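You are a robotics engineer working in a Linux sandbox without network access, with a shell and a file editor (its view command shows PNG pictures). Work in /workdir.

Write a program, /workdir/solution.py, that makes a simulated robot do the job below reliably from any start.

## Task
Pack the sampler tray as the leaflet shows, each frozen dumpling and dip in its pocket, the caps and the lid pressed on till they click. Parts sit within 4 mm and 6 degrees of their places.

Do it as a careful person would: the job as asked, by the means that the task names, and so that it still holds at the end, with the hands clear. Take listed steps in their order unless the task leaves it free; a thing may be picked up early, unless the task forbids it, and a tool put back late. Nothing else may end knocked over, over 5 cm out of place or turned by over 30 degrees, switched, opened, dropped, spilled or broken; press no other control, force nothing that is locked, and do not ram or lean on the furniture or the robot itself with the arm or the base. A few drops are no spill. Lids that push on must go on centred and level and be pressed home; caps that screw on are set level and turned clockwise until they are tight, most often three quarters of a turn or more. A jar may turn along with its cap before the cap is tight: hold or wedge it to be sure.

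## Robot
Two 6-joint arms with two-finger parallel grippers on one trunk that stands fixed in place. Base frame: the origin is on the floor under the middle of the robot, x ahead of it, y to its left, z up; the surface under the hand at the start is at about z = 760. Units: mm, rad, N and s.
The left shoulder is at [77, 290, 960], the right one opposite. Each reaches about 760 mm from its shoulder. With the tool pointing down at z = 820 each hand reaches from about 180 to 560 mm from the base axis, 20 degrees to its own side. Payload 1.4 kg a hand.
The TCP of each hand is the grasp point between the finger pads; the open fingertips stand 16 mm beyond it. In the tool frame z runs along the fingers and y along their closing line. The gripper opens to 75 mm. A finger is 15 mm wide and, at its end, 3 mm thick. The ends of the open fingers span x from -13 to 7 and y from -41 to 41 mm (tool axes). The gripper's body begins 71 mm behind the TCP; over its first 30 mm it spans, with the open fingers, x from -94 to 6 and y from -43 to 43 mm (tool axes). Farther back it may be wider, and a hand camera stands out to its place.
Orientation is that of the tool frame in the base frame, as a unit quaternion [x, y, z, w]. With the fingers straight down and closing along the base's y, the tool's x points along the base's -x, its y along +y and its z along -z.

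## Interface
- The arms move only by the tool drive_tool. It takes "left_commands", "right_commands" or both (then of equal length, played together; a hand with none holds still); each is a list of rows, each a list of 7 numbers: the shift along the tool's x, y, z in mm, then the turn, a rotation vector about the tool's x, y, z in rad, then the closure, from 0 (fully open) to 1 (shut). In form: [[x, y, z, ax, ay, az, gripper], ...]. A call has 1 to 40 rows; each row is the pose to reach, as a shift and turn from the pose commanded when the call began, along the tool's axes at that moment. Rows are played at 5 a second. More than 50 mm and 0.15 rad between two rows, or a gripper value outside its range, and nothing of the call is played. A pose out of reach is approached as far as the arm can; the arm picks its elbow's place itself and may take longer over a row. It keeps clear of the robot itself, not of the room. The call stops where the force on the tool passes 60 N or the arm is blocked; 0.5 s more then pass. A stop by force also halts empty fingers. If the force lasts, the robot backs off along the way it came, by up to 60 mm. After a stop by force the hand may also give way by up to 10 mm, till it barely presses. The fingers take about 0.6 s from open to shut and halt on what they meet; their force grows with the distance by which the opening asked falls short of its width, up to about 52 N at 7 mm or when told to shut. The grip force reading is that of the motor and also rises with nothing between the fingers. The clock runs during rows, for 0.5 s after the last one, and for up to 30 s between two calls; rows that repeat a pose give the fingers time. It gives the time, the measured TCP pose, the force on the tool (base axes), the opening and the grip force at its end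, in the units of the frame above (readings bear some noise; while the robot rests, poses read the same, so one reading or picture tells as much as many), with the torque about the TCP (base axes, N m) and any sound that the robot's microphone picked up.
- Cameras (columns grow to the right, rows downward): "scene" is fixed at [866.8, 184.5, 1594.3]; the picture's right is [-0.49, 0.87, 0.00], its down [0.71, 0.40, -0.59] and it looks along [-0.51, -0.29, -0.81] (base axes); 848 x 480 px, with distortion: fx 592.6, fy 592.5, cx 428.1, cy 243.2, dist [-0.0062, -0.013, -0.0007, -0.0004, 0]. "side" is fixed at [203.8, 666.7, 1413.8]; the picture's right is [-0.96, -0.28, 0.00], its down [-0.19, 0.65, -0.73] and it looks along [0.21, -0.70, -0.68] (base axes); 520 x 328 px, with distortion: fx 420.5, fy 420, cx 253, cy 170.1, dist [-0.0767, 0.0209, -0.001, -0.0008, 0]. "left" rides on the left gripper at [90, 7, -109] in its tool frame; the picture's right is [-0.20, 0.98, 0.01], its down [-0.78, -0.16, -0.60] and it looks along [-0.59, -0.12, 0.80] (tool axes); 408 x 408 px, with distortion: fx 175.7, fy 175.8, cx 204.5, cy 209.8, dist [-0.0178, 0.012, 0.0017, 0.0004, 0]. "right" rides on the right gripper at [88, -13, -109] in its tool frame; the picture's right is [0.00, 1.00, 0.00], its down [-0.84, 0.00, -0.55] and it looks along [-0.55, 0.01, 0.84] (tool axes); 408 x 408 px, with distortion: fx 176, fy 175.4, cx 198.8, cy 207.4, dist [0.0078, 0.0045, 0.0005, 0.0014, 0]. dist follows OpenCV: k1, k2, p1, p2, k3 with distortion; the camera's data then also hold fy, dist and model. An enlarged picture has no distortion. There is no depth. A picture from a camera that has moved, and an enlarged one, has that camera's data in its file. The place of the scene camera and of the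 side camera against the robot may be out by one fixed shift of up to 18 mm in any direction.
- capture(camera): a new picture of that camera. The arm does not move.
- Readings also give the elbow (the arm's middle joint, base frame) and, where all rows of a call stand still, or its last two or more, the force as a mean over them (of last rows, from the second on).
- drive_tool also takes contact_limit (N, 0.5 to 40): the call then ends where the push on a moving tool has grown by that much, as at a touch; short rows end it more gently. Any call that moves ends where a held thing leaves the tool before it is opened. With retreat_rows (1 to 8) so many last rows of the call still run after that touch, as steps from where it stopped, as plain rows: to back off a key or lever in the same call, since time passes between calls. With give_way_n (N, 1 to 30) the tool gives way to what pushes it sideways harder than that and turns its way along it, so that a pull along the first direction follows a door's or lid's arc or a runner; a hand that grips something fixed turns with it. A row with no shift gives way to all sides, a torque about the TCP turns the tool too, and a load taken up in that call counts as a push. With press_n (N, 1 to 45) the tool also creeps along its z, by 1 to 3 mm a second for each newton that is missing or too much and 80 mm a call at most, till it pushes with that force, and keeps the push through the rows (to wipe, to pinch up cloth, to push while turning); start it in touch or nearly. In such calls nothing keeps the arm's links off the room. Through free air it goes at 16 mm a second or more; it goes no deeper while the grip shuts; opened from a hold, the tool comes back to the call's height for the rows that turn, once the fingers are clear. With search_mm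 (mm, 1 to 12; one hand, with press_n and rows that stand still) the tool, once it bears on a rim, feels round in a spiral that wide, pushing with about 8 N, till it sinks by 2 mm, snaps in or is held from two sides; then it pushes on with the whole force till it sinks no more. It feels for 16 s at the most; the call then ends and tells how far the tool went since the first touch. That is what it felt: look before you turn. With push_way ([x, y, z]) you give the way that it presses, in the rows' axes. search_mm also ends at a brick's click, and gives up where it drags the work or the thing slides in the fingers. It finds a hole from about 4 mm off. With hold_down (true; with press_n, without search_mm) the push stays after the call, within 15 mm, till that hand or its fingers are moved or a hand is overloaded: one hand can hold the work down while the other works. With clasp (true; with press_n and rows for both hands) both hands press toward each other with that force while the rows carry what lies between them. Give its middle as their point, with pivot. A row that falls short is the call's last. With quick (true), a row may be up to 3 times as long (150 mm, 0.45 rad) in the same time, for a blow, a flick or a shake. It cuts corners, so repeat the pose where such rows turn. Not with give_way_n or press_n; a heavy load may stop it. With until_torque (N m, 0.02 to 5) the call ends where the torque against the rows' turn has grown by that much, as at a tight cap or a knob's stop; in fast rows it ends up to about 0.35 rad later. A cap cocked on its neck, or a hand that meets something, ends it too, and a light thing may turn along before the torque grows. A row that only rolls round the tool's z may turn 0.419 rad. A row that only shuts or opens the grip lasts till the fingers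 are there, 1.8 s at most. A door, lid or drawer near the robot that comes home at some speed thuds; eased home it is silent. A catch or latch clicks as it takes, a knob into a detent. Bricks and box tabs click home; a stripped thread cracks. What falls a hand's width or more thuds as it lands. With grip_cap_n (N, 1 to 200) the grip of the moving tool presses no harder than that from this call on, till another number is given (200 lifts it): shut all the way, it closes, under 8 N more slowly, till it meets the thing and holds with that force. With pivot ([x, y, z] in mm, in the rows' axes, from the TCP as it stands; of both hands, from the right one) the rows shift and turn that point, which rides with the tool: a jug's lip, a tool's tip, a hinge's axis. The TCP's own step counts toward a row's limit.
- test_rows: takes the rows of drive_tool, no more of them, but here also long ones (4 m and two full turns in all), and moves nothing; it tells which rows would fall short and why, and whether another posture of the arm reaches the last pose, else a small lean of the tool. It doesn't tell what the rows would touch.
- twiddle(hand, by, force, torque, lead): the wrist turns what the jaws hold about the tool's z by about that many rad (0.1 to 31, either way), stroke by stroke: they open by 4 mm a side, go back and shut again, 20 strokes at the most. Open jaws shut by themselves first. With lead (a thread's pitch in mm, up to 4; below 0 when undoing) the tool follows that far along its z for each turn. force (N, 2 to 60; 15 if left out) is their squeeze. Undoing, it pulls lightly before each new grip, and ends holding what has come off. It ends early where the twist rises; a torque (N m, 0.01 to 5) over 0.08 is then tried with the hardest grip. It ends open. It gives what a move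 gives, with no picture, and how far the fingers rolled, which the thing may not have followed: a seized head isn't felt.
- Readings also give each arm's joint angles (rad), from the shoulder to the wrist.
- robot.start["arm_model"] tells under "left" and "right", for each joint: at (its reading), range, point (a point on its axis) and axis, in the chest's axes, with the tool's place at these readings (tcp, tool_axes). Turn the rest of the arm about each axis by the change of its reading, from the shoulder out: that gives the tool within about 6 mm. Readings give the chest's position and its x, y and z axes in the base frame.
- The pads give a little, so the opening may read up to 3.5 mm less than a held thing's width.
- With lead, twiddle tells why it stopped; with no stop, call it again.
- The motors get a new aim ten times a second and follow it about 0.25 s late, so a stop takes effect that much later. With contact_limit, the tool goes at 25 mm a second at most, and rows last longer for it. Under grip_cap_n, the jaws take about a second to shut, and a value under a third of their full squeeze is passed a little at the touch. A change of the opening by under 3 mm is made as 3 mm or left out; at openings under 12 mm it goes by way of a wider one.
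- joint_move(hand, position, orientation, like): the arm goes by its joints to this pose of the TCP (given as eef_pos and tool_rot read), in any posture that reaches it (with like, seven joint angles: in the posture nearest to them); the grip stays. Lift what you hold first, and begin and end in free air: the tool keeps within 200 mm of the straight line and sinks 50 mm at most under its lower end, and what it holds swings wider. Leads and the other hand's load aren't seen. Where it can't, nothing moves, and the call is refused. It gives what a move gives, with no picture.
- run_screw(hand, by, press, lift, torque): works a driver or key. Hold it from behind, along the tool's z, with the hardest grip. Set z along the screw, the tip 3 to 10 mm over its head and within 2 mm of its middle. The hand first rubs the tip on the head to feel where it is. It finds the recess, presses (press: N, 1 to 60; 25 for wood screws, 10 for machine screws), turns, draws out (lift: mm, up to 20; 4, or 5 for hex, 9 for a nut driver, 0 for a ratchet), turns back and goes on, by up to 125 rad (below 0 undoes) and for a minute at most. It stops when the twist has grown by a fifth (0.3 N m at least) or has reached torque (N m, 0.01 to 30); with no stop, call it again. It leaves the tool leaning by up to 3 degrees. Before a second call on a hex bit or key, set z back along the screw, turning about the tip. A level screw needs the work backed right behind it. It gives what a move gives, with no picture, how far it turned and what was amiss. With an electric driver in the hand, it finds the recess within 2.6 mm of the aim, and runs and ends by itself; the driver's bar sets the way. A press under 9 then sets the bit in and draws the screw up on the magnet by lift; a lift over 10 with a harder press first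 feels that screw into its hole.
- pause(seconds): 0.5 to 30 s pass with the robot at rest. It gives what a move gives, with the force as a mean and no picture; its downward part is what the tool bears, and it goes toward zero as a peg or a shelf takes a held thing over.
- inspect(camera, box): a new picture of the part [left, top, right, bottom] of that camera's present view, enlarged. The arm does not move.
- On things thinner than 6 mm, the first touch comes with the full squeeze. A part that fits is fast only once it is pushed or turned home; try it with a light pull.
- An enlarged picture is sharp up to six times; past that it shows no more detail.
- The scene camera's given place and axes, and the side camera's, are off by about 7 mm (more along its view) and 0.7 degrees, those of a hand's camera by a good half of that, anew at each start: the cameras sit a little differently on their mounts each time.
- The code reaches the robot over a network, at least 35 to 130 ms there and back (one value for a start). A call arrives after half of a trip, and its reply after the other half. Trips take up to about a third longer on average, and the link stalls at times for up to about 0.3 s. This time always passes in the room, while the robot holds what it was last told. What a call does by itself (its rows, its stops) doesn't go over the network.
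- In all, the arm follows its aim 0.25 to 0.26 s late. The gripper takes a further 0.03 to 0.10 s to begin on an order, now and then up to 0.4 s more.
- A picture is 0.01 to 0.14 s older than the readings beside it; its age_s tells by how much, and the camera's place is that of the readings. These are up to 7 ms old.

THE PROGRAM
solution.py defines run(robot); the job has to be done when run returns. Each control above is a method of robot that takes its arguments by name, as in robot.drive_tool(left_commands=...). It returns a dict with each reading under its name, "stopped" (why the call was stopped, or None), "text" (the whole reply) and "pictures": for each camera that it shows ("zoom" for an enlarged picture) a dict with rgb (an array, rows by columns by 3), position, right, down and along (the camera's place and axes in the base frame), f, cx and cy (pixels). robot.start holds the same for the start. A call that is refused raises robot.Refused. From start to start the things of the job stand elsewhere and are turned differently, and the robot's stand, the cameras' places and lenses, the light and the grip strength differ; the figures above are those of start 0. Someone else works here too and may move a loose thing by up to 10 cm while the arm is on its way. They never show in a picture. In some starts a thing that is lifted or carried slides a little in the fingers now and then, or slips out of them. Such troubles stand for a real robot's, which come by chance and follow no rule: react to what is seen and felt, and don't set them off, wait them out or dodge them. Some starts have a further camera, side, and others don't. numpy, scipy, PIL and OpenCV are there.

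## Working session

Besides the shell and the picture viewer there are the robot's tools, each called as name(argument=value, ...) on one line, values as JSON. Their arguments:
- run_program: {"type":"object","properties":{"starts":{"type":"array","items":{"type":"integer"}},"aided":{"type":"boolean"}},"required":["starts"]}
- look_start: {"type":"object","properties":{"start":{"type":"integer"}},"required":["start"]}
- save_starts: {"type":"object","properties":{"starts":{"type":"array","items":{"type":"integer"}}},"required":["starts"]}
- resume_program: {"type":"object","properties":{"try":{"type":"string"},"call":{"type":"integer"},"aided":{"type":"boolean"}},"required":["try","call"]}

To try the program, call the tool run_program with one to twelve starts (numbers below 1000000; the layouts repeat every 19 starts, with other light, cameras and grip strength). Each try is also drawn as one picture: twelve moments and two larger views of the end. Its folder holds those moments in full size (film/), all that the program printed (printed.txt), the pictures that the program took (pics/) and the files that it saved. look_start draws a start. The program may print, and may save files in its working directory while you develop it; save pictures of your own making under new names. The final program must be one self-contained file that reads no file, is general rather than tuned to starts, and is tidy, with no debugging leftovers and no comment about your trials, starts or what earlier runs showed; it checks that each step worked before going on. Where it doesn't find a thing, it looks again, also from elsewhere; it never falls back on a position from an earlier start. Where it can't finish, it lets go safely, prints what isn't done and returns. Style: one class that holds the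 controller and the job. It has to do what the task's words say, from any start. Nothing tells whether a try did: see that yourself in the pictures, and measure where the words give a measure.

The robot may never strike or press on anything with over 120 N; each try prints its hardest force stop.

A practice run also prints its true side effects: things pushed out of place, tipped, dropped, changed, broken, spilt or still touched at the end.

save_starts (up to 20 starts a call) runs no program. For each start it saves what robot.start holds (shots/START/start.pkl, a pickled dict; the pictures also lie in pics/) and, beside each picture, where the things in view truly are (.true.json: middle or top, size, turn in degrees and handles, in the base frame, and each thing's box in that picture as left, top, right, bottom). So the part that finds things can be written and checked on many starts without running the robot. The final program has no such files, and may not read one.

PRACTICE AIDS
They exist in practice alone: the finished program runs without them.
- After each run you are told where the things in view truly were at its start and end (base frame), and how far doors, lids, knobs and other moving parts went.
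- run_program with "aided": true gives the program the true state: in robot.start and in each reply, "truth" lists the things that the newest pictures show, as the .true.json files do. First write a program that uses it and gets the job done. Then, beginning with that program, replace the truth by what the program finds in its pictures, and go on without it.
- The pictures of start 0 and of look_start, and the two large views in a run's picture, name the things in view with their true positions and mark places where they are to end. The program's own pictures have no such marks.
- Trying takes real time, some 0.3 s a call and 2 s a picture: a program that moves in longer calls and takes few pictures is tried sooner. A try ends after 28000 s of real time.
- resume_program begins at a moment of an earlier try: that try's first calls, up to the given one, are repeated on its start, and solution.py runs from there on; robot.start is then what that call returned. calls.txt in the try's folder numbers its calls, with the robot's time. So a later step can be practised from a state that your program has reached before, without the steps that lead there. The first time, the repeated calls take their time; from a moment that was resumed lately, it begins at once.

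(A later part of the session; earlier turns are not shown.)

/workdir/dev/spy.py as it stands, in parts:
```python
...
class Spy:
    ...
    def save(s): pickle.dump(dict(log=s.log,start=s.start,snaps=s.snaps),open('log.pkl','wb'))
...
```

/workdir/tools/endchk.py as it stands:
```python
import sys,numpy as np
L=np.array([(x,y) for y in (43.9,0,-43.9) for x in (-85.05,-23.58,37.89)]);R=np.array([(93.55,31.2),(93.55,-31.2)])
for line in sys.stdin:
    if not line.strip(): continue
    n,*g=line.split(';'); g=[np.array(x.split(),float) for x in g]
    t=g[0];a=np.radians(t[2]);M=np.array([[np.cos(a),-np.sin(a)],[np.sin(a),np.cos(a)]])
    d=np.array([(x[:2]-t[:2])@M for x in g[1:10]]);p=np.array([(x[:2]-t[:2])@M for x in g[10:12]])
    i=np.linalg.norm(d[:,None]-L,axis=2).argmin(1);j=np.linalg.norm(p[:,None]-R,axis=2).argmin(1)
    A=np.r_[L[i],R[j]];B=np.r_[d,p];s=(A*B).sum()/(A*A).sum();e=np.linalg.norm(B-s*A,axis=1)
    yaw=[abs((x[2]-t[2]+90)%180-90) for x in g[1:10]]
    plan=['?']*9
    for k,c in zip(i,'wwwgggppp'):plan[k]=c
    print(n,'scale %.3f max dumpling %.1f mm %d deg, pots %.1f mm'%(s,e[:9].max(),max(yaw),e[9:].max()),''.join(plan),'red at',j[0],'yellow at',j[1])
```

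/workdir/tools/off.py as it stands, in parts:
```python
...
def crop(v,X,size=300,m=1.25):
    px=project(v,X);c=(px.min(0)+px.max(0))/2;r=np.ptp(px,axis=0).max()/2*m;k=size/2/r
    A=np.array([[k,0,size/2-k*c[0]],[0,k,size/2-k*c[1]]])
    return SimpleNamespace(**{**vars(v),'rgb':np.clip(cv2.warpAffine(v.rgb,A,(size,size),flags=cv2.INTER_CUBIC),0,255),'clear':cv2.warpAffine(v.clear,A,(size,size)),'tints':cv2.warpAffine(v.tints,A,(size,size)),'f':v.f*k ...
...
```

run_program(starts=[258,260,261,263,264,265,266,267,268,269,270,271])

```text
start 258: the program ran to its end; ended at 971 s after 700 calls; force stops 0; side effects: none; picture: runs/055_start258/film.png
truly, at the start (base frame, mm): black sampler tray middle [415.0, -212.0, 768.0], turned -99.0 degrees; frozen white dumpling middle [405.0, 69.0, 782.0], turned 169.0 degrees; frozen white dumpling middle [341.0, 136.0, 782.0], turned 28.0 degrees; frozen white dumpling middle [343.0, 63.0, 782.0], turned -97.0 degrees; frozen green dumpling middle [417.0, 184.0, 782.0], turned 45.0 degrees; frozen green dumpling middle [473.0, 118.0, 782.0], turned -162.0 degrees; frozen green dumpling middle [472.0, 28.0, 782.0], turned -131.0 degrees; frozen purple dumpling middle [465.0, 175.0, 782.0], turned -82.0 degrees; frozen purple dumpling middle [401.0, 120.0, 782.0], turned -71.0 degrees; frozen purple dumpling middle [358.0, 202.0, 782.0], turned 3.0 degrees; red dip pot middle [237.0, 4.0, 776.0], turned -19.0 degrees; yellow dip pot middle [300.0, -215.0, 776.0], turned 68.0 degrees; white pot cap middle [220.0, -56.0, 768.0], turned 53.0 degrees; white pot cap middle [312.0, -85.0, 768.0], turned 32.0 degrees; clear sampler lid middle [386.0, -520.0, 794.0], turned -156.0 degrees; frozen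 dumpling tray middle [401.0, 120.0, 768.0], turned -96.0 degrees
truly, at the end (base frame, mm): black sampler tray middle [416.0, -213.0, 768.0], turned -99.0 degrees; frozen white dumpling middle [387.0, -120.0, 783.0], turned -99.0 degrees; frozen white dumpling middle [420.0, -189.0, 783.0], turned 81.0 degrees; frozen white dumpling middle [454.0, -259.0, 783.0], turned -99.0 degrees; frozen green dumpling middle [367.0, -243.0, 783.0], turned -99.0 degrees; frozen green dumpling middle [431.0, -126.0, 783.0], turned 81.0 degrees; frozen green dumpling middle [463.0, -196.0, 783.0], turned -98.0 degrees; frozen purple dumpling middle [378.0, -181.0, 783.0], turned -99.0 degrees; frozen purple dumpling middle [475.0, -132.0, 783.0], turned 81.0 degrees; frozen purple dumpling middle [411.0, -250.0, 783.0], turned -99.0 degrees; red dip pot middle [369.0, -300.0, 781.0], turned -137.0 degrees; yellow dip pot middle [431.0, -312.0, 781.0], turned 91.0 degrees; white pot cap middle [369.0, -300.0, 794.0], turned 59.0 degrees; white pot cap middle [431.0, -312.0, 794.0], turned -3.0 degrees; clear sampler lid middle [416.0, -213.0, 799.0], turned -100.0 degrees; frozen dumpling tray middle [401.0, 120.0, 768.0], turned -96.0 degrees
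A white dumpling doesn't sit well enough in its place.
The step for a white dumpling has to be repeated.
The tray is packed; caps and lid have clicked.

start 260: the program ran to its end; ended at 733 s after 548 calls; force stops 0; side effects: none; picture: runs/055_start260/film.png
truly, at the start (base frame, mm): black sampler tray middle [474.0, -40.0, 768.0], turned -97.0 degrees; frozen white dumpling middle [325.0, 350.0, 781.0], turned 179.0 degrees; frozen white dumpling middle [341.0, 281.0, 781.0], turned -164.0 degrees; frozen white dumpling middle [334.0, 197.0, 781.0], turned 148.0 degrees; frozen green dumpling middle [466.0, 343.0, 781.0], turned 50.0 degrees; frozen green dumpling middle [401.0, 260.0, 781.0], turned -73.0 degrees; frozen green dumpling middle [383.0, 363.0, 781.0], turned 117.0 degrees; frozen purple dumpling middle [464.0, 198.0, 781.0], turned 7.0 degrees; frozen purple dumpling middle [441.0, 275.0, 781.0], turned 125.0 degrees; frozen purple dumpling middle [393.0, 186.0, 781.0], turned -140.0 degrees; red dip pot middle [342.0, 102.0, 776.0], turned 66.0 degrees; yellow dip pot middle [327.0, 29.0, 776.0], turned 89.0 degrees; white pot cap middle [330.0, -84.0, 767.0], turned 3.0 degrees; white pot cap middle [332.0, -155.0, 767.0], turned 104.0 degrees; clear sampler lid middle [489.0, -305.0, 793.0], turned -5.0 degrees; frozen dumpling tray middle [401.0, 276.0, 768.0], turned -86.0 degrees
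truly, at the end (base frame, mm): black sampler tray middle [472.0, -41.0, 768.0], turned -97.0 degrees; frozen white dumpling middle [475.0, -18.0, 782.0], turned 83.0 degrees; frozen white dumpling middle [441.0, 47.0, 782.0], turned 84.0 degrees; frozen white dumpling middle [510.0, -83.0, 782.0], turned 83.0 degrees; frozen green dumpling middle [483.0, 40.0, 782.0], turned 83.0 degrees; frozen green dumpling middle [427.0, -74.0, 782.0], turned -96.0 degrees; frozen green dumpling middle [516.0, -26.0, 782.0], turned 85.0 degrees; frozen purple dumpling middle [468.0, -77.0, 782.0], turned -97.0 degrees; frozen purple dumpling middle [526.0, 34.0, 782.0], turned -97.0 degrees; frozen purple dumpling middle [433.0, -13.0, 782.0], turned 83.0 degrees; red dip pot middle [432.0, -128.0, 780.0], turned 71.0 degrees; yellow dip pot middle [492.0, -136.0, 780.0], turned 114.0 degrees; white pot cap middle [432.0, -128.0, 793.0], turned -41.0 degrees; white pot cap middle [492.0, -136.0, 793.0], turned 105.0 degrees; clear sampler lid middle [472.0, -41.0, 798.0], turned 83.0 degrees; frozen dumpling tray middle [401.0, 276.0, 768.0], turned -86.0 degrees
The tray is packed; caps and lid have clicked.

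start 261: the program ran to its end; ended at 1051 s after 751 calls; force stops 0; side effects: none; picture: runs/055_start261/film.png
truly, at the start (base frame, mm): black sampler tray middle [467.0, -330.0, 767.0], turned 91.0 degrees; frozen white dumpling middle [509.0, -63.0, 780.0], turned 79.0 degrees; frozen white dumpling middle [435.0, 72.0, 780.0], turned 95.0 degrees; frozen white dumpling middle [449.0, -93.0, 780.0], turned -60.0 degrees; frozen green dumpling middle [491.0, 97.0, 780.0], turned 18.0 degrees; frozen green dumpling middle [579.0, 71.0, 780.0], turned -142.0 degrees; frozen green dumpling middle [446.0, -2.0, 780.0], turned 46.0 degrees; frozen purple dumpling middle [497.0, 19.0, 780.0], turned 109.0 degrees; frozen purple dumpling middle [574.0, 20.0, 780.0], turned 1.0 degrees; frozen purple dumpling middle [558.0, -48.0, 780.0], turned -135.0 degrees; red dip pot middle [372.0, -174.0, 775.0], turned -66.0 degrees; yellow dip pot middle [317.0, -331.0, 775.0], turned -32.0 degrees; white pot cap middle [335.0, -268.0, 767.0], turned -72.0 degrees; white pot cap middle [322.0, -496.0, 767.0], turned -84.0 degrees; clear sampler lid middle [490.0, -586.0, 792.0], turned 159.0 degrees
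truly, at the end (base frame, mm): black sampler tray middle [463.0, -331.0, 767.0], turned 90.0 degrees; frozen white dumpling middle [506.0, -415.0, 781.0], turned -90.0 degrees; frozen white dumpling middle [464.0, -352.0, 781.0], turned -88.0 degrees; frozen white dumpling middle [420.0, -294.0, 781.0], turned 91.0 degrees; frozen green dumpling middle [464.0, -413.0, 781.0], turned -90.0 degrees; frozen green dumpling middle [504.0, -294.0, 781.0], turned -90.0 degrees; frozen green dumpling middle [421.0, -353.0, 781.0], turned 90.0 degrees; frozen purple dumpling middle [420.0, -414.0, 781.0], turned 90.0 degrees; frozen purple dumpling middle [505.0, -353.0, 781.0], turned 90.0 degrees; frozen purple dumpling middle [463.0, -294.0, 781.0], turned -90.0 degrees; red dip pot middle [494.0, -243.0, 779.0], turned -34.0 degrees; yellow dip pot middle [432.0, -242.0, 779.0], turned 57.0 degrees; white pot cap middle [432.0, -242.0, 792.0], turned -57.0 degrees; white pot cap middle [494.0, -243.0, 792.0], turned -13.0 degrees; clear sampler lid middle [463.0, -331.0, 796.0], turned 90.0 degrees
A green dumpling isn't where it was last seen.
The step for a green dumpling has to be repeated.
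The tray is packed; caps and lid have clicked.

start 263: the program ran to its end; ended at 766 s after 581 calls; force stops 0; side effects: none; picture: runs/055_start263/film.png
truly, at the start (base frame, mm): black sampler tray middle [403.0, -147.0, 756.0], turned -91.0 degrees; frozen white dumpling middle [412.0, 178.0, 769.0], turned -149.0 degrees; frozen white dumpling middle [398.0, 61.0, 769.0], turned -39.0 degrees; frozen white dumpling middle [353.0, 41.0, 769.0], turned 86.0 degrees; frozen green dumpling middle [472.0, 123.0, 769.0], turned -73.0 degrees; frozen green dumpling middle [445.0, 29.0, 769.0], turned -133.0 degrees; frozen green dumpling middle [417.0, 102.0, 769.0], turned 105.0 degrees; frozen purple dumpling middle [358.0, 211.0, 769.0], turned 67.0 degrees; frozen purple dumpling middle [335.0, 115.0, 769.0], turned -73.0 degrees; frozen purple dumpling middle [471.0, 202.0, 769.0], turned -86.0 degrees; red dip pot middle [254.0, -154.0, 764.0], turned -150.0 degrees; yellow dip pot middle [294.0, -70.0, 764.0], turned 1.0 degrees; white pot cap middle [293.0, -319.0, 756.0], turned 167.0 degrees; white pot cap middle [217.0, -334.0, 756.0], turned -3.0 degrees; clear sampler lid middle [362.0, -518.0, 781.0], turned 84.0 degrees; frozen dumpling tray middle [406.0, 118.0, 756.0], turned -94.0 degrees
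truly, at the end (base frame, mm): black sampler tray middle [405.0, -148.0, 756.0], turned -91.0 degrees; frozen white dumpling middle [406.0, -125.0, 770.0], turned 90.0 degrees; frozen white dumpling middle [364.0, -64.0, 770.0], turned -90.0 degrees; frozen white dumpling middle [446.0, -186.0, 770.0], turned 89.0 degrees; frozen green dumpling middle [361.0, -185.0, 770.0], turned -90.0 degrees; frozen green dumpling middle [447.0, -126.0, 770.0], turned -90.0 degrees; frozen green dumpling middle [406.0, -64.0, 770.0], turned 89.0 degrees; frozen purple dumpling middle [404.0, -185.0, 770.0], turned -91.0 degrees; frozen purple dumpling middle [448.0, -65.0, 770.0], turned -90.0 degrees; frozen purple dumpling middle [362.0, -125.0, 770.0], turned -90.0 degrees; red dip pot middle [374.0, -240.0, 769.0], turned -164.0 degrees; yellow dip pot middle [433.0, -238.0, 769.0], turned 11.0 degrees; white pot cap middle [433.0, -238.0, 781.0], turned 156.0 degrees; white pot cap middle [374.0, -240.0, 781.0], turned 46.0 degrees; clear sampler lid middle [405.0, -148.0, 786.0], turned -90.0 degrees
The tray is packed; caps and lid have clicked.

start 264: the program ran to its end; ended at 686 s after 554 calls; force stops 0; side effects: none; picture: runs/055_start264/film.png
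truly, at the start (base frame, mm): black sampler tray middle [395.0, -38.0, 769.0], turned -77.0 degrees; frozen white dumpling middle [349.0, 260.0, 782.0], turned 175.0 degrees; frozen white dumpling middle [288.0, 239.0, 782.0], turned 74.0 degrees; frozen white dumpling middle [389.0, 350.0, 782.0], turned -62.0 degrees; frozen green dumpling middle [335.0, 337.0, 782.0], turned -8.0 degrees; frozen green dumpling middle [266.0, 319.0, 782.0], turned 137.0 degrees; frozen green dumpling middle [361.0, 187.0, 782.0], turned -138.0 degrees; frozen purple dumpling middle [292.0, 167.0, 782.0], turned 88.0 degrees; frozen purple dumpling middle [404.0, 245.0, 782.0], turned -112.0 degrees; frozen purple dumpling middle [416.0, 167.0, 782.0], turned -59.0 degrees; red dip pot middle [280.0, -143.0, 776.0], turned -96.0 degrees; yellow dip pot middle [252.0, 40.0, 776.0], turned 154.0 degrees; white pot cap middle [263.0, -16.0, 768.0], turned 131.0 degrees; white pot cap middle [315.0, -243.0, 768.0], turned 78.0 degrees; clear sampler lid middle [514.0, -342.0, 794.0], turned -147.0 degrees; frozen dumpling tray middle [346.0, 247.0, 768.0], turned -82.0 degrees
truly, at the end (base frame, mm): black sampler tray middle [397.0, -37.0, 769.0], turned -77.0 degrees; frozen white dumpling middle [448.0, -66.0, 783.0], turned 103.0 degrees; frozen white dumpling middle [391.0, -14.0, 783.0], turned 103.0 degrees; frozen white dumpling middle [335.0, 36.0, 783.0], turned 104.0 degrees; frozen green dumpling middle [433.0, -6.0, 783.0], turned -74.0 degrees; frozen green dumpling middle [378.0, 45.0, 783.0], turned 103.0 degrees; frozen green dumpling middle [362.0, -86.0, 783.0], turned 103.0 degrees; frozen purple dumpling middle [423.0, 55.0, 783.0], turned 103.0 degrees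; frozen purple dumpling middle [348.0, -26.0, 783.0], turned -77.0 degrees; frozen purple dumpling middle [405.0, -75.0, 783.0], turned -76.0 degrees; red dip pot middle [386.0, -136.0, 781.0], turned -71.0 degrees; yellow dip pot middle [448.0, -123.0, 781.0], turned 155.0 degrees; white pot cap middle [386.0, -136.0, 794.0], turned 117.0 degrees; white pot cap middle [448.0, -123.0, 794.0], turned 54.0 degrees; clear sampler lid middle [397.0, -37.0, 799.0], turned -77.0 degrees; frozen dumpling tray middle [346.0, 247.0, 768.0], turned -82.0 degrees
The tray is packed; caps and lid have clicked.

start 265: the program ran to its end; ended at 805 s after 595 calls; force stops 0; side effects: none; picture: runs/055_start265/film.png
truly, at the start (base frame, mm): black sampler tray middle [400.0, -150.0, 767.0], turned -84.0 degrees; frozen white dumpling middle [420.0, 62.0, 780.0], turned -90.0 degrees; frozen white dumpling middle [500.0, 40.0, 780.0], turned -24.0 degrees; frozen white dumpling middle [523.0, 161.0, 780.0], turned 53.0 degrees; frozen green dumpling middle [452.0, 163.0, 780.0], turned -143.0 degrees; frozen green dumpling middle [521.0, 83.0, 780.0], turned -140.0 degrees; frozen green dumpling middle [391.0, 202.0, 780.0], turned -113.0 degrees; frozen purple dumpling middle [369.0, 29.0, 780.0], turned -158.0 degrees; frozen purple dumpling middle [376.0, 133.0, 780.0], turned 13.0 degrees; frozen purple dumpling middle [450.0, 111.0, 780.0], turned -1.0 degrees; red dip pot middle [221.0, -308.0, 775.0], turned -170.0 degrees; yellow dip pot middle [259.0, -14.0, 775.0], turned 60.0 degrees; white pot cap middle [251.0, -163.0, 766.0], turned 20.0 degrees; white pot cap middle [245.0, -249.0, 766.0], turned 146.0 degrees; clear sampler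 lid middle [339.0, -455.0, 791.0], turned 178.0 degrees; frozen dumpling tray middle [440.0, 111.0, 767.0], turned -97.0 degrees
truly, at the end (base frame, mm): black sampler tray middle [399.0, -150.0, 767.0], turned -84.0 degrees; frozen white dumpling middle [445.0, -181.0, 781.0], turned -83.0 degrees; frozen white dumpling middle [349.0, -73.0, 781.0], turned -84.0 degrees; frozen white dumpling middle [397.0, -126.0, 781.0], turned -83.0 degrees; frozen green dumpling middle [391.0, -70.0, 781.0], turned 97.0 degrees; frozen green dumpling middle [439.0, -120.0, 781.0], turned -86.0 degrees; frozen green dumpling middle [364.0, -193.0, 781.0], turned 98.0 degrees; frozen purple dumpling middle [432.0, -63.0, 781.0], turned -83.0 degrees; frozen purple dumpling middle [402.0, -185.0, 781.0], turned 97.0 degrees; frozen purple dumpling middle [357.0, -134.0, 781.0], turned -83.0 degrees; red dip pot middle [380.0, -243.0, 779.0], turned 109.0 degrees; yellow dip pot middle [439.0, -236.0, 779.0], turned -24.0 degrees; white pot cap middle [439.0, -236.0, 792.0], turned -56.0 degrees; white pot cap middle [380.0, -243.0, 792.0], turned 56.0 degrees; clear sampler lid middle [399.0, -150.0, 796.0], turned -83.0 degrees; dumpling middle [595.0, -517.0, 773.0]
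A white dumpling doesn't sit well enough in its place.
The step for a white dumpling has to be repeated.
The tray is packed; caps and lid have clicked.

start 266: the program ran to its end; ended at 825 s after 630 calls; force stops 0; side effects: none; picture: runs/055_start266/film.png
truly, at the start (base frame, mm): black sampler tray middle [424.0, -68.0, 766.0], turned -91.0 degrees; frozen white dumpling middle [309.0, 284.0, 779.0], turned -177.0 degrees; frozen white dumpling middle [381.0, 213.0, 779.0], turned 171.0 degrees; frozen white dumpling middle [326.0, 187.0, 779.0], turned -72.0 degrees; frozen green dumpling middle [460.0, 202.0, 779.0], turned 166.0 degrees; frozen green dumpling middle [366.0, 151.0, 779.0], turned 94.0 degrees; frozen green dumpling middle [320.0, 122.0, 779.0], turned 70.0 degrees; frozen purple dumpling middle [434.0, 308.0, 779.0], turned -1.0 degrees; frozen purple dumpling middle [381.0, 266.0, 779.0], turned 149.0 degrees; frozen purple dumpling middle [447.0, 140.0, 779.0], turned 145.0 degrees; red dip pot middle [247.0, 62.0, 774.0], turned -147.0 degrees; yellow dip pot middle [307.0, -27.0, 774.0], turned -32.0 degrees; white pot cap middle [246.0, -51.0, 765.0], turned -85.0 degrees; white pot cap middle [251.0, -149.0, 765.0], turned -86.0 degrees; clear sampler lid middle [375.0, -466.0, 791.0], turned -90.0 degrees; frozen dumpling tray middle [381.0, 213.0, 766.0], turned -90.0 degrees
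truly, at the end (base frame, mm): black sampler tray middle [424.0, -68.0, 766.0], turned -92.0 degrees; frozen white dumpling middle [424.0, -42.0, 780.0], turned 87.0 degrees; frozen white dumpling middle [383.0, 18.0, 780.0], turned 88.0 degrees; frozen white dumpling middle [467.0, -108.0, 780.0], turned -93.0 degrees; frozen green dumpling middle [427.0, 17.0, 780.0], turned 88.0 degrees; frozen green dumpling middle [379.0, -104.0, 780.0], turned 88.0 degrees; frozen green dumpling middle [467.0, -46.0, 780.0], turned 84.0 degrees; frozen purple dumpling middle [423.0, -105.0, 780.0], turned -92.0 degrees; frozen purple dumpling middle [471.0, 15.0, 780.0], turned 88.0 degrees; frozen purple dumpling middle [382.0, -45.0, 780.0], turned 88.0 degrees; red dip pot middle [388.0, -160.0, 779.0], turned -159.0 degrees; yellow dip pot middle [450.0, -162.0, 779.0], turned -1.0 degrees; white pot cap middle [388.0, -160.0, 792.0], turned -160.0 degrees; white pot cap middle [450.0, -162.0, 792.0], turned -126.0 degrees; clear sampler lid middle [424.0, -68.0, 796.0], turned 88.0 degrees; frozen dumpling tray middle [380.0, 207.0, 766.0], turned -90.0 degrees
The fingers didn't close squarely on a purple dumpling.
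The step for a purple dumpling has to be repeated.
The tray is packed; caps and lid have clicked.

start 267: the program ran to its end; ended at 962 s after 735 calls; force stops 0; side effects: none; picture: runs/055_start267/film.png
truly, at the start (base frame, mm): black sampler tray middle [518.0, 28.0, 776.0], turned -79.0 degrees; frozen white dumpling middle [404.0, 293.0, 789.0], turned -1.0 degrees; frozen white dumpling middle [441.0, 351.0, 789.0], turned 49.0 degrees; frozen white dumpling middle [455.0, 228.0, 789.0], turned 74.0 degrees; frozen green dumpling middle [529.0, 217.0, 789.0], turned -92.0 degrees; frozen green dumpling middle [458.0, 293.0, 789.0], turned -94.0 degrees; frozen green dumpling middle [394.0, 229.0, 789.0], turned -68.0 degrees; frozen purple dumpling middle [360.0, 355.0, 789.0], turned 73.0 degrees; frozen purple dumpling middle [504.0, 289.0, 789.0], turned 77.0 degrees; frozen purple dumpling middle [520.0, 351.0, 789.0], turned -127.0 degrees; red dip pot middle [382.0, -62.0, 784.0], turned -49.0 degrees; yellow dip pot middle [321.0, 235.0, 784.0], turned -163.0 degrees; white pot cap middle [368.0, 87.0, 775.0], turned 14.0 degrees; white pot cap middle [385.0, 4.0, 775.0], turned -115.0 degrees; clear sampler lid middle [582.0, -321.0, 801.0], turned 25.0 degrees; frozen dumpling tray middle [458.0, 293.0, 776.0], turned -80.0 degrees
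truly, at the end (base frame, mm): black sampler tray middle [506.0, 22.0, 776.0], turned -80.0 degrees; frozen white dumpling middle [504.0, 44.0, 790.0], turned -81.0 degrees; frozen white dumpling middle [447.0, 102.0, 790.0], turned -79.0 degrees; frozen white dumpling middle [558.0, -8.0, 790.0], turned -80.0 degrees; frozen green dumpling middle [491.0, 107.0, 790.0], turned 100.0 degrees; frozen green dumpling middle [470.0, -23.0, 790.0], turned -79.0 degrees; frozen green dumpling middle [548.0, 51.0, 790.0], turned -81.0 degrees; frozen purple dumpling middle [536.0, 114.0, 790.0], turned -80.0 degrees; frozen purple dumpling middle [460.0, 38.0, 790.0], turned 100.0 degrees; frozen purple dumpling middle [513.0, -17.0, 790.0], turned 101.0 degrees; red dip pot middle [492.0, -77.0, 789.0], turned -16.0 degrees; yellow dip pot middle [554.0, -66.0, 789.0], turned -164.0 degrees; white pot cap middle [492.0, -77.0, 802.0], turned -27.0 degrees; white pot cap middle [554.0, -66.0, 802.0], turned -118.0 degrees; clear sampler lid middle [506.0, 22.0, 806.0], turned 100.0 degrees; frozen dumpling tray middle [461.0, 292.0, 776.0], turned -80.0 degrees
A move fell short: stopped in row 6 (left hand): the held thing left the tool; the commanded pose is now the measured one
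A purple dumpling slipped out of the fingers.
The step for a purple dumpling has to be repeated.
The tray is packed; caps and lid have clicked.

start 268: the program ran to its end; ended at 911 s after 653 calls; force stops 0; side effects: none; picture: runs/055_start268/film.png
truly, at the start (base frame, mm): black sampler tray middle [454.0, -188.0, 771.0], turned -91.0 degrees; frozen white dumpling middle [359.0, 168.0, 784.0], turned 10.0 degrees; frozen white dumpling middle [434.0, 81.0, 784.0], turned -10.0 degrees; frozen white dumpling middle [483.0, 168.0, 784.0], turned -85.0 degrees; frozen green dumpling middle [412.0, 180.0, 784.0], turned 124.0 degrees; frozen green dumpling middle [363.0, 20.0, 784.0], turned -20.0 degrees; frozen green dumpling middle [423.0, 19.0, 784.0], turned -122.0 degrees; frozen purple dumpling middle [341.0, 70.0, 784.0], turned 126.0 degrees; frozen purple dumpling middle [487.0, 80.0, 784.0], turned 82.0 degrees; frozen purple dumpling middle [464.0, -8.0, 784.0], turned -96.0 degrees; red dip pot middle [345.0, -195.0, 779.0], turned 3.0 degrees; yellow dip pot middle [326.0, -89.0, 779.0], turned 64.0 degrees; white pot cap middle [326.0, -344.0, 770.0], turned -164.0 degrees; white pot cap middle [295.0, -487.0, 770.0], turned 9.0 degrees; clear sampler lid middle [435.0, -570.0, 796.0], turned -88.0 degrees; frozen dumpling tray middle [422.0, 84.0, 770.0], turned -90.0 degrees
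truly, at the end (base frame, mm): black sampler tray middle [449.0, -188.0, 771.0], turned -90.0 degrees; frozen white dumpling middle [450.0, -165.0, 785.0], turned 90.0 degrees; frozen white dumpling middle [492.0, -227.0, 785.0], turned 91.0 degrees; frozen white dumpling middle [406.0, -100.0, 785.0], turned -91.0 degrees; frozen green dumpling middle [406.0, -226.0, 785.0], turned 90.0 degrees; frozen green dumpling middle [494.0, -163.0, 785.0], turned 91.0 degrees; frozen green dumpling middle [449.0, -102.0, 785.0], turned -90.0 degrees; frozen purple dumpling middle [494.0, -102.0, 785.0], turned -90.0 degrees; frozen purple dumpling middle [406.0, -164.0, 785.0], turned 90.0 degrees; frozen purple dumpling middle [450.0, -224.0, 785.0], turned -91.0 degrees; red dip pot middle [417.0, -281.0, 784.0], turned -87.0 degrees; yellow dip pot middle [479.0, -282.0, 784.0], turned -66.0 degrees; white pot cap middle [479.0, -282.0, 797.0], turned -133.0 degrees; white pot cap middle [417.0, -281.0, 797.0], turned 2.0 degrees; clear sampler lid middle [449.0, -188.0, 801.0], turned 90.0 degrees
The tray is packed; caps and lid have clicked.

start 269: the program ran to its end; ended at 827 s after 600 calls; force stops 0; side effects: none; picture: runs/055_start269/film.png
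truly, at the start (base frame, mm): black sampler tray middle [512.0, -104.0, 756.0], turned -89.0 degrees; frozen white dumpling middle [337.0, 157.0, 769.0], turned -7.0 degrees; frozen white dumpling middle [448.0, 249.0, 769.0], turned 129.0 degrees; frozen white dumpling middle [401.0, 142.0, 769.0], turned -84.0 degrees; frozen green dumpling middle [449.0, 158.0, 769.0], turned 141.0 degrees; frozen green dumpling middle [351.0, 105.0, 769.0], turned -129.0 degrees; frozen green dumpling middle [404.0, 75.0, 769.0], turned -96.0 degrees; frozen purple dumpling middle [317.0, 234.0, 769.0], turned -64.0 degrees; frozen purple dumpling middle [403.0, 216.0, 769.0], turned -51.0 degrees; frozen purple dumpling middle [454.0, 77.0, 769.0], turned 91.0 degrees; red dip pot middle [441.0, -282.0, 764.0], turned 160.0 degrees; yellow dip pot middle [390.0, -73.0, 764.0], turned 91.0 degrees; white pot cap middle [337.0, -40.0, 755.0], turned -96.0 degrees; white pot cap middle [346.0, -225.0, 755.0], turned 145.0 degrees; clear sampler lid middle [435.0, -504.0, 781.0], turned 72.0 degrees; frozen dumpling tray middle [402.0, 158.0, 755.0], turned -85.0 degrees
truly, at the end (base frame, mm): black sampler tray middle [509.0, -105.0, 756.0], turned -90.0 degrees; frozen white dumpling middle [554.0, -142.0, 770.0], turned 90.0 degrees; frozen white dumpling middle [508.0, -82.0, 770.0], turned 92.0 degrees; frozen white dumpling middle [465.0, -19.0, 770.0], turned -92.0 degrees; frozen green dumpling middle [467.0, -143.0, 770.0], turned 91.0 degrees; frozen green dumpling middle [554.0, -79.0, 770.0], turned -86.0 degrees; frozen green dumpling middle [508.0, -19.0, 770.0], turned -89.0 degrees; frozen purple dumpling middle [465.0, -81.0, 770.0], turned -90.0 degrees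; frozen purple dumpling middle [551.0, -22.0, 770.0], turned -89.0 degrees; frozen purple dumpling middle [507.0, -141.0, 770.0], turned 92.0 degrees; red dip pot middle [477.0, -197.0, 768.0], turned -129.0 degrees; yellow dip pot middle [539.0, -199.0, 768.0], turned 123.0 degrees; white pot cap middle [477.0, -197.0, 781.0], turned -106.0 degrees; white pot cap middle [539.0, -199.0, 781.0], turned 136.0 degrees; clear sampler lid middle [509.0, -105.0, 786.0], turned -90.0 degrees; frozen dumpling tray middle [402.0, 158.0, 755.0], turned -85.0 degrees
The tray is packed; caps and lid have clicked.

start 270: the program ran to its end; ended at 746 s after 569 calls; force stops 0; side effects: none; picture: runs/055_start270/film.png
truly, at the start (base frame, mm): black sampler tray middle [432.0, -169.0, 758.0], turned -74.0 degrees; frozen white dumpling middle [302.0, 179.0, 770.0], turned -71.0 degrees; frozen white dumpling middle [413.0, 211.0, 770.0], turned -108.0 degrees; frozen white dumpling middle [412.0, 129.0, 770.0], turned 1.0 degrees; frozen green dumpling middle [361.0, 167.0, 770.0], turned 17.0 degrees; frozen green dumpling middle [357.0, 87.0, 770.0], turned -138.0 degrees; frozen green dumpling middle [296.0, 101.0, 770.0], turned 151.0 degrees; frozen purple dumpling middle [371.0, 41.0, 770.0], turned 68.0 degrees; frozen purple dumpling middle [307.0, 31.0, 770.0], turned -167.0 degrees; frozen purple dumpling middle [428.0, 14.0, 770.0], turned -58.0 degrees; red dip pot middle [333.0, -300.0, 765.0], turned 19.0 degrees; yellow dip pot middle [266.0, -84.0, 765.0], turned -99.0 degrees; white pot cap middle [371.0, -473.0, 757.0], turned -108.0 degrees; white pot cap middle [523.0, -365.0, 757.0], turned -73.0 degrees; clear sampler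 lid middle [532.0, -592.0, 782.0], turned 131.0 degrees; frozen dumpling tray middle [357.0, 111.0, 757.0], turned -88.0 degrees
truly, at the end (base frame, mm): black sampler tray middle [432.0, -169.0, 758.0], turned -74.0 degrees; frozen white dumpling middle [427.0, -148.0, 771.0], turned -74.0 degrees; frozen white dumpling middle [369.0, -102.0, 771.0], turned 107.0 degrees; frozen white dumpling middle [481.0, -190.0, 771.0], turned -75.0 degrees; frozen green dumpling middle [409.0, -91.0, 771.0], turned -73.0 degrees; frozen green dumpling middle [404.0, -217.0, 771.0], turned 107.0 degrees; frozen green dumpling middle [467.0, -135.0, 771.0], turned -72.0 degrees; frozen purple dumpling middle [444.0, -205.0, 771.0], turned -74.0 degrees; frozen purple dumpling middle [449.0, -79.0, 771.0], turned -73.0 degrees; frozen purple dumpling middle [386.0, -161.0, 771.0], turned -73.0 degrees; red dip pot middle [428.0, -265.0, 770.0], turned -35.0 degrees; yellow dip pot middle [486.0, -248.0, 770.0], turned 145.0 degrees; white pot cap middle [486.0, -248.0, 782.0], turned -103.0 degrees; white pot cap middle [428.0, -265.0, 782.0], turned -73.0 degrees; clear sampler lid middle [432.0, -169.0, 787.0], turned -74.0 degrees; frozen dumpling tray middle [357.0, 111.0, 757.0], turned -88.0 degrees
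The tray is packed; caps and lid have clicked.

start 271: the program ran to its end; ended at 979 s after 704 calls; force stops 0; side effects: none; picture: runs/055_start271/film.png
truly, at the start (base frame, mm): black sampler tray middle [518.0, 83.0, 762.0], turned -40.0 degrees; frozen white dumpling middle [225.0, 361.0, 775.0], turned -14.0 degrees; frozen white dumpling middle [337.0, 273.0, 775.0], turned -85.0 degrees; frozen white dumpling middle [255.0, 417.0, 775.0], turned 35.0 degrees; frozen green dumpling middle [295.0, 233.0, 775.0], turned 36.0 degrees; frozen green dumpling middle [313.0, 330.0, 775.0], turned 153.0 degrees; frozen green dumpling middle [407.0, 282.0, 775.0], turned -168.0 degrees; frozen purple dumpling middle [317.0, 441.0, 775.0], turned 130.0 degrees; frozen purple dumpling middle [373.0, 356.0, 775.0], turned -48.0 degrees; frozen purple dumpling middle [264.0, 293.0, 775.0], turned -43.0 degrees; red dip pot middle [393.0, -48.0, 769.0], turned 134.0 degrees; yellow dip pot middle [333.0, 127.0, 769.0], turned 123.0 degrees; white pot cap middle [416.0, -131.0, 761.0], turned -18.0 degrees; white pot cap middle [282.0, 120.0, 761.0], turned -93.0 degrees; clear sampler lid middle [656.0, -209.0, 786.0], turned -35.0 degrees; frozen dumpling tray middle [303.0, 339.0, 762.0], turned -63.0 degrees
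truly, at the end (base frame, mm): black sampler tray middle [520.0, 85.0, 762.0], turned -41.0 degrees; frozen white dumpling middle [431.0, 107.0, 776.0], turned -40.0 degrees; frozen white dumpling middle [575.0, 93.0, 776.0], turned -42.0 degrees; frozen white dumpling middle [504.0, 99.0, 776.0], turned -41.0 degrees; frozen green dumpling middle [459.0, 138.0, 776.0], turned -41.0 degrees; frozen green dumpling middle [532.0, 131.0, 776.0], turned 139.0 degrees; frozen green dumpling middle [520.0, 29.0, 776.0], turned 139.0 degrees; frozen purple dumpling middle [549.0, 61.0, 776.0], turned 138.0 degrees; frozen purple dumpling middle [487.0, 170.0, 776.0], turned -41.0 degrees; frozen purple dumpling middle [475.0, 69.0, 776.0], turned -41.0 degrees; red dip pot middle [568.0, 2.0, 774.0], turned 127.0 degrees; yellow dip pot middle [607.0, 48.0, 774.0], turned 129.0 degrees; white pot cap middle [568.0, 2.0, 787.0], turned -53.0 degrees; white pot cap middle [607.0, 48.0, 787.0], turned -27.0 degrees; clear sampler lid middle [520.0, 85.0, 791.0], turned -41.0 degrees; frozen dumpling tray middle [303.0, 338.0, 762.0], turned -63.0 degrees
A white cap doesn't sit well enough in its place.
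The step for a white cap has to be repeated.
A white cap isn't where it was last seen.
The step for a white cap has to be repeated.
A white cap isn't where it was last seen.
The step for a white cap has to be repeated.
The tray is packed; caps and lid have clicked.
```

```bash
cd /workdir/tools; python endchk.py <<'EOF'
248;523 30 -81;572 -1 -80;463 108 -80;520 54 -82;507 115 100;485 -16 -80;562 59 -80;554 122 -81;474 44 100;528 -9 99;508 -69;571 -58
258;416 -213 -99;387 -120 -99;420 -189 81;454 -259 -99;367 -243 -99;431 -126 81;463 -196 -98;378 -181 -99;475 -132 81;411 -250 -99;369 -300;431 -312
260;472 -41 -97;475 -18 83;441 47 84;510 -83 83;483 40 83;427 -74 -96;516 -26 85;468 -77 -97;526 34 -97;433 -13 83;432 -128;492 -136
261;463 -331 90;506 -415 -90;464 -352 -88;420 -294 91;464 -413 -90;504 -294 -90;421 -353 90;420 -414 90;505 -353 90;463 -294 -90;494 -243;432 -242
263;405 -148 -91;406 -125 90;364 -64 -90;446 -186 89;361 -185 -90;447 -126 -90;406 -64 89;404 -185 -91;448 -65 -90;362 -125 -90;374 -240;433 -238
264;397 -37 -77;448 -66 103;391 -14 103;335 36 104;433 -6 -74;378 45 103;362 -86 103;423 55 103;348 -26 -77;405 -75 -76;386 -136;448 -123
265;399 -150 -84;445 -181 -83;349 -73 -84;397 -126 -83;391 -70 97;439 -120 -86;364 -193 98;432 -63 -83;402 -185 97;357 -134 -83;380 -243;439 -236
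266;424 -68 -92;424 -42 87;383 18 88;467 -108 -93;427 17 88;379 -104 88;467 -46 84;423 -105 -92;471 15 88;382 -45 88;388 -160;450 -162
267;506 22 -80;504 44 -81;447 102 -79;558 -8 -80;491 107 100;470 -23 -79;548 51 -81;536 114 -80;460 38 100;513 -17 101;492 -77;554 -66
268;449 -188 -90;450 -165 90;492 -227 91;406 -100 -91;406 -226 90;494 -163 91;449 -102 -90;494 -102 -90;406 -164 90;450 -224 -91;417 -281;479 -282
269;509 -105 -90;554 -142 90;508 -82 92;465 -19 -92;467 -143 91;554 -79 -86;508 -19 -89;465 -81 -90;551 -22 -89;507 -141 92;477 -197;539 -199
270;432 -169 -74;427 -148 -74;369 -102 107;481 -190 -75;409 -91 -73;404 -217 107;467 -135 -72;444 -205 -74;449 -79 -73;386 -161 -73;428 -265;486 -248
271;520 85 -41;431 107 -40;575 93 -42;504 99 -41;459 138 -41;532 131 139;520 29 139;549 61 138;487 170 -41;475 69 -41;568 2;607 48
EOF
cd /workdir; python - <<'EOF'
from PIL import Image, ImageDraw
import glob
R=sorted(glob.glob('runs/055_start*'))
o=Image.new('RGB',(1920,1600))
for i,r in enumerate(R):
    m=Image.open(sorted(glob.glob(r+'/film/11_*'))[0]).convert('RGB').resize((640,400))
    ImageDraw.Draw(m).text((5,3),r[-3:],fill='yellow')
    o.paste(m,(640*(i%3),400*(i//3)))
o.save('view/end055.png')
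EOF
cmp solution.py runs/055_start271/solution.py && echo same; grep -nE "open\(|pickle|truth|/workdir|/tmp" solution.py; grep -c "^class " solution.py
```

```text
248 scale 1.016 max dumpling 2.9 mm 1 deg, pots 2.0 mm pgwgwpwpg red at 1 yellow at 0
258 scale 1.019 max dumpling 2.7 mm 1 deg, pots 2.3 mm pgwgwpwpg red at 1 yellow at 0
260 scale 0.969 max dumpling 2.7 mm 2 deg, pots 1.7 mm pgwgwpwpg red at 1 yellow at 0
261 scale 0.964 max dumpling 2.2 mm 2 deg, pots 2.3 mm pgwgwpwpg red at 1 yellow at 0
263 scale 0.975 max dumpling 1.5 mm 1 deg, pots 1.9 mm pgwgwpwpg red at 1 yellow at 0
264 scale 1.004 max dumpling 2.6 mm 3 deg, pots 1.7 mm pgwgwpwpg red at 1 yellow at 0
265 scale 0.959 max dumpling 3.9 mm 2 deg, pots 1.5 mm pgwgwpwpg red at 1 yellow at 0
266 scale 0.995 max dumpling 2.7 mm 4 deg, pots 1.8 mm pgwgwpwpg red at 1 yellow at 0
267 scale 1.017 max dumpling 3.2 mm 1 deg, pots 0.7 mm pgwgwpwpg red at 1 yellow at 0
268 scale 1.006 max dumpling 2.7 mm 1 deg, pots 1.4 mm pgwgwpwpg red at 1 yellow at 0
269 scale 0.996 max dumpling 2.8 mm 4 deg, pots 1.5 mm pgwgwpwpg red at 1 yellow at 0
270 scale 0.961 max dumpling 2.9 mm 2 deg, pots 1.3 mm pgwgwpwpg red at 1 yellow at 0
271 scale 0.959 max dumpling 1.6 mm 1 deg, pots 1.5 mm pgwgwpwpg red at 1 yellow at 0
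same
1
```

View /workdir/view/end055.png

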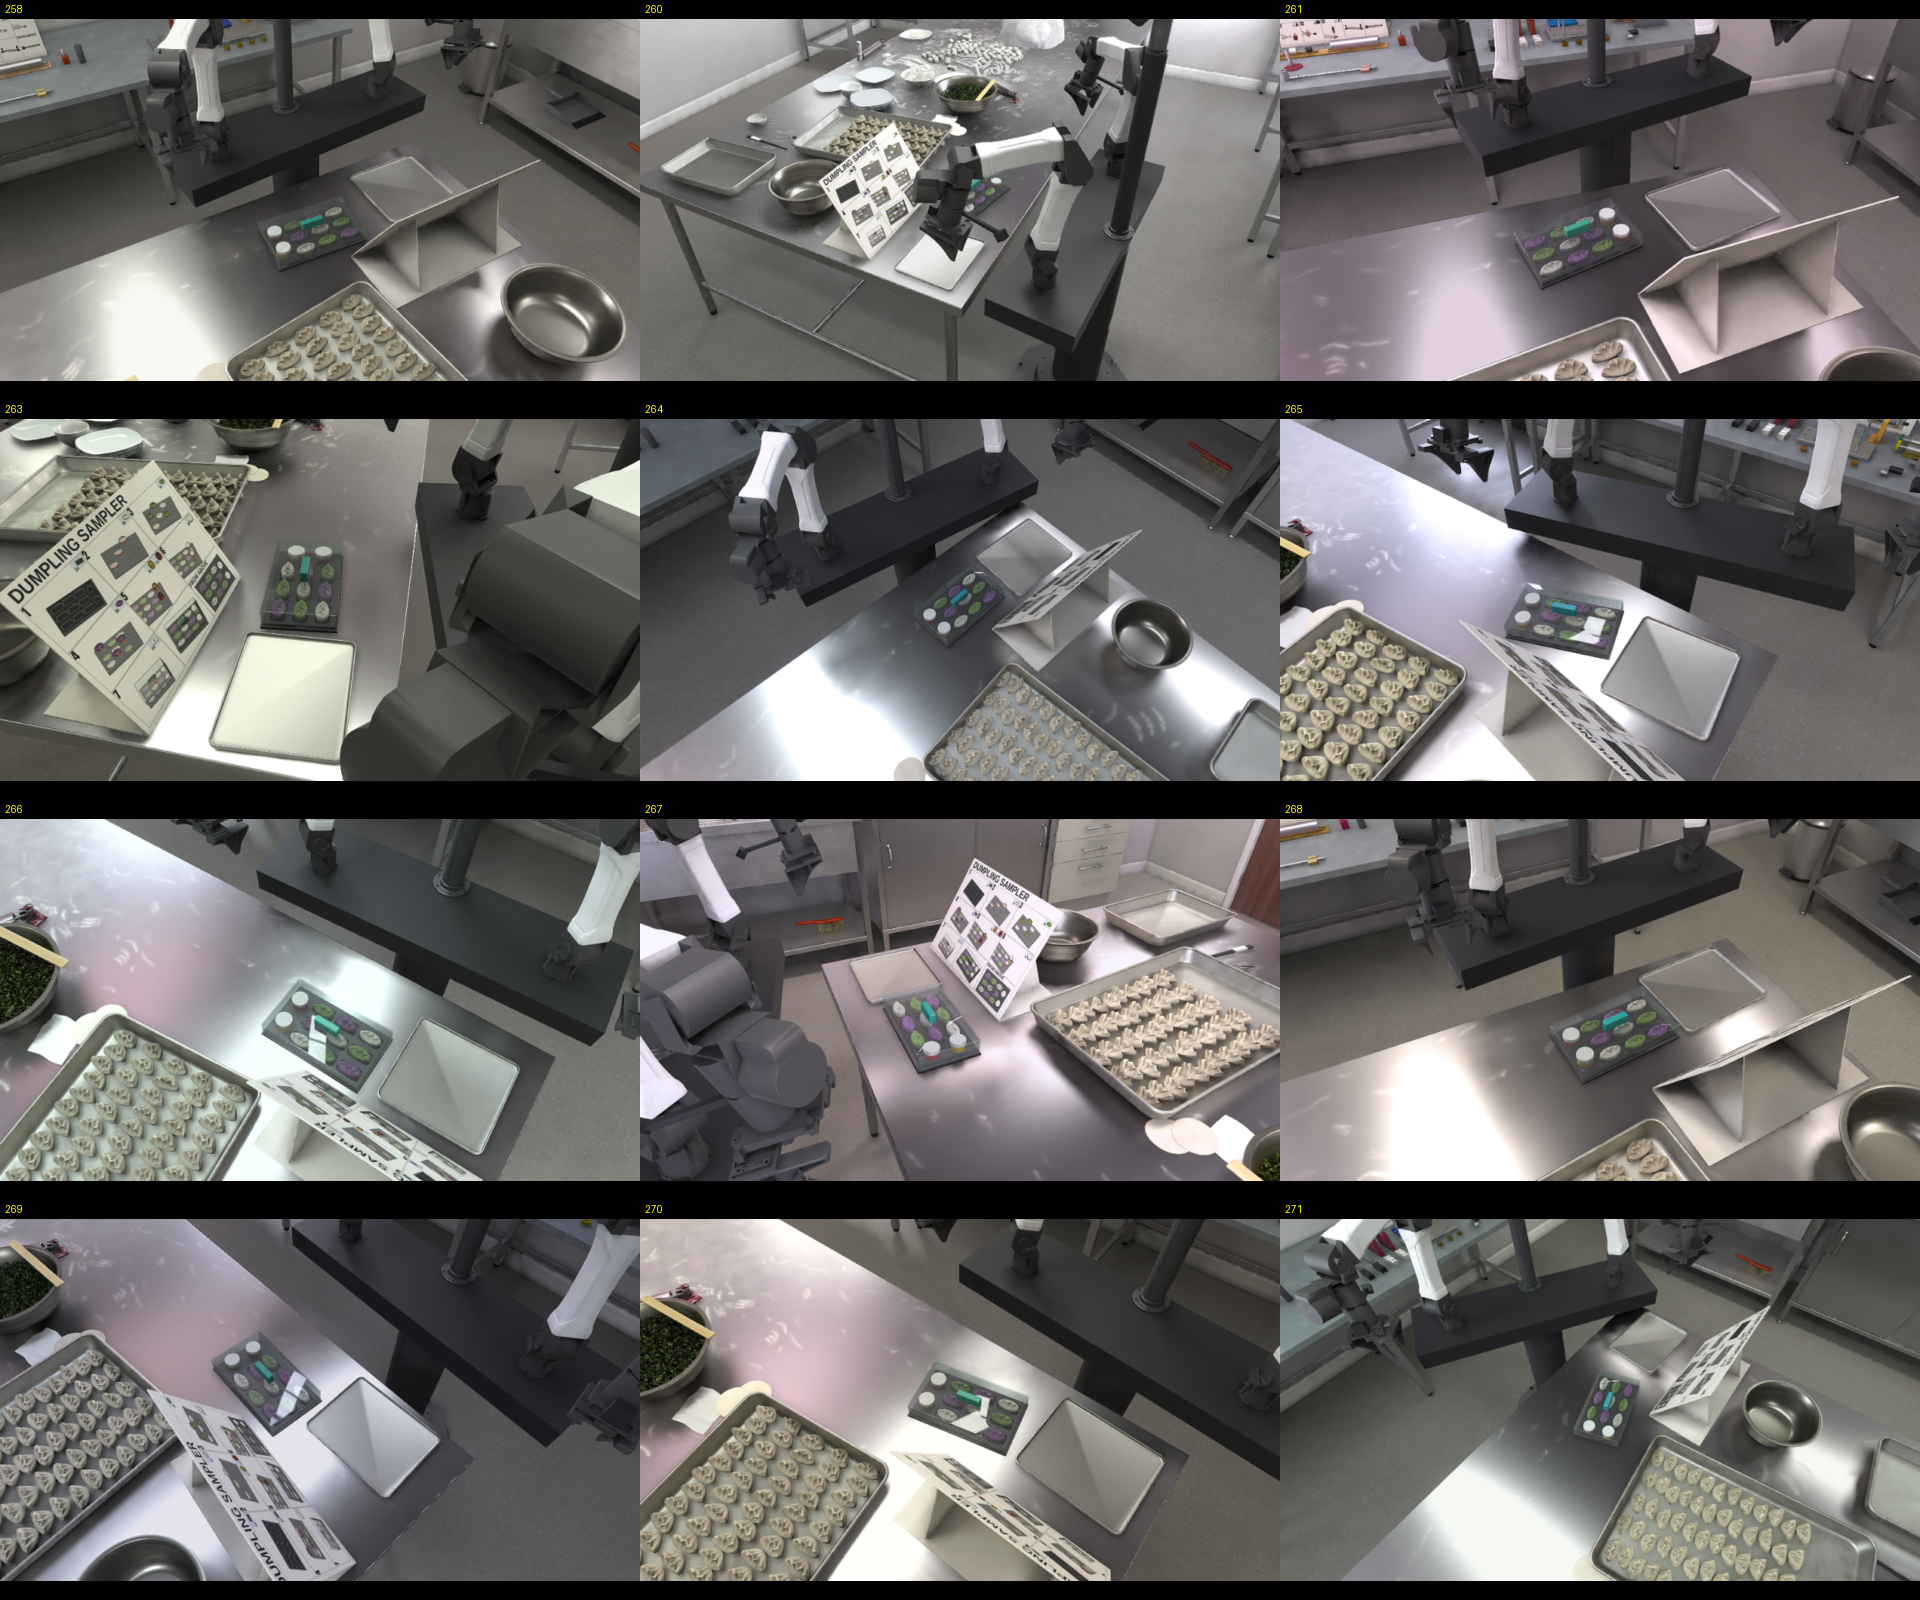

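```bash
cd /workdir; python - <<'EOF'
from PIL import Image, ImageDraw
import glob
R=sorted(glob.glob('runs/046_start*'))[1:]
for k in range(3):
    o=Image.new('RGB',(1560,2400//1))
    S=R[4*k:4*k+4]
    o=Image.new('RGB',(1352,500*len(S)))
    for i,r in enumerate(S):
        f=Image.open(r+'/film.png').convert('RGB')
        m=Image.new('RGB',(1040,385));m.paste(f.crop((0,610,640,995)),(0,0));m.paste(f.crop((760,610,1160,995)),(640,0))
        m=m.resize((1352,500),Image.LANCZOS)
        ImageDraw.Draw(m).text((5,1),r[-3:],fill='cyan')
        o.paste(m,(0,500*i))
    o.save(f'view/end046_{k}.png')
EOF
```

```text
(no output)
```

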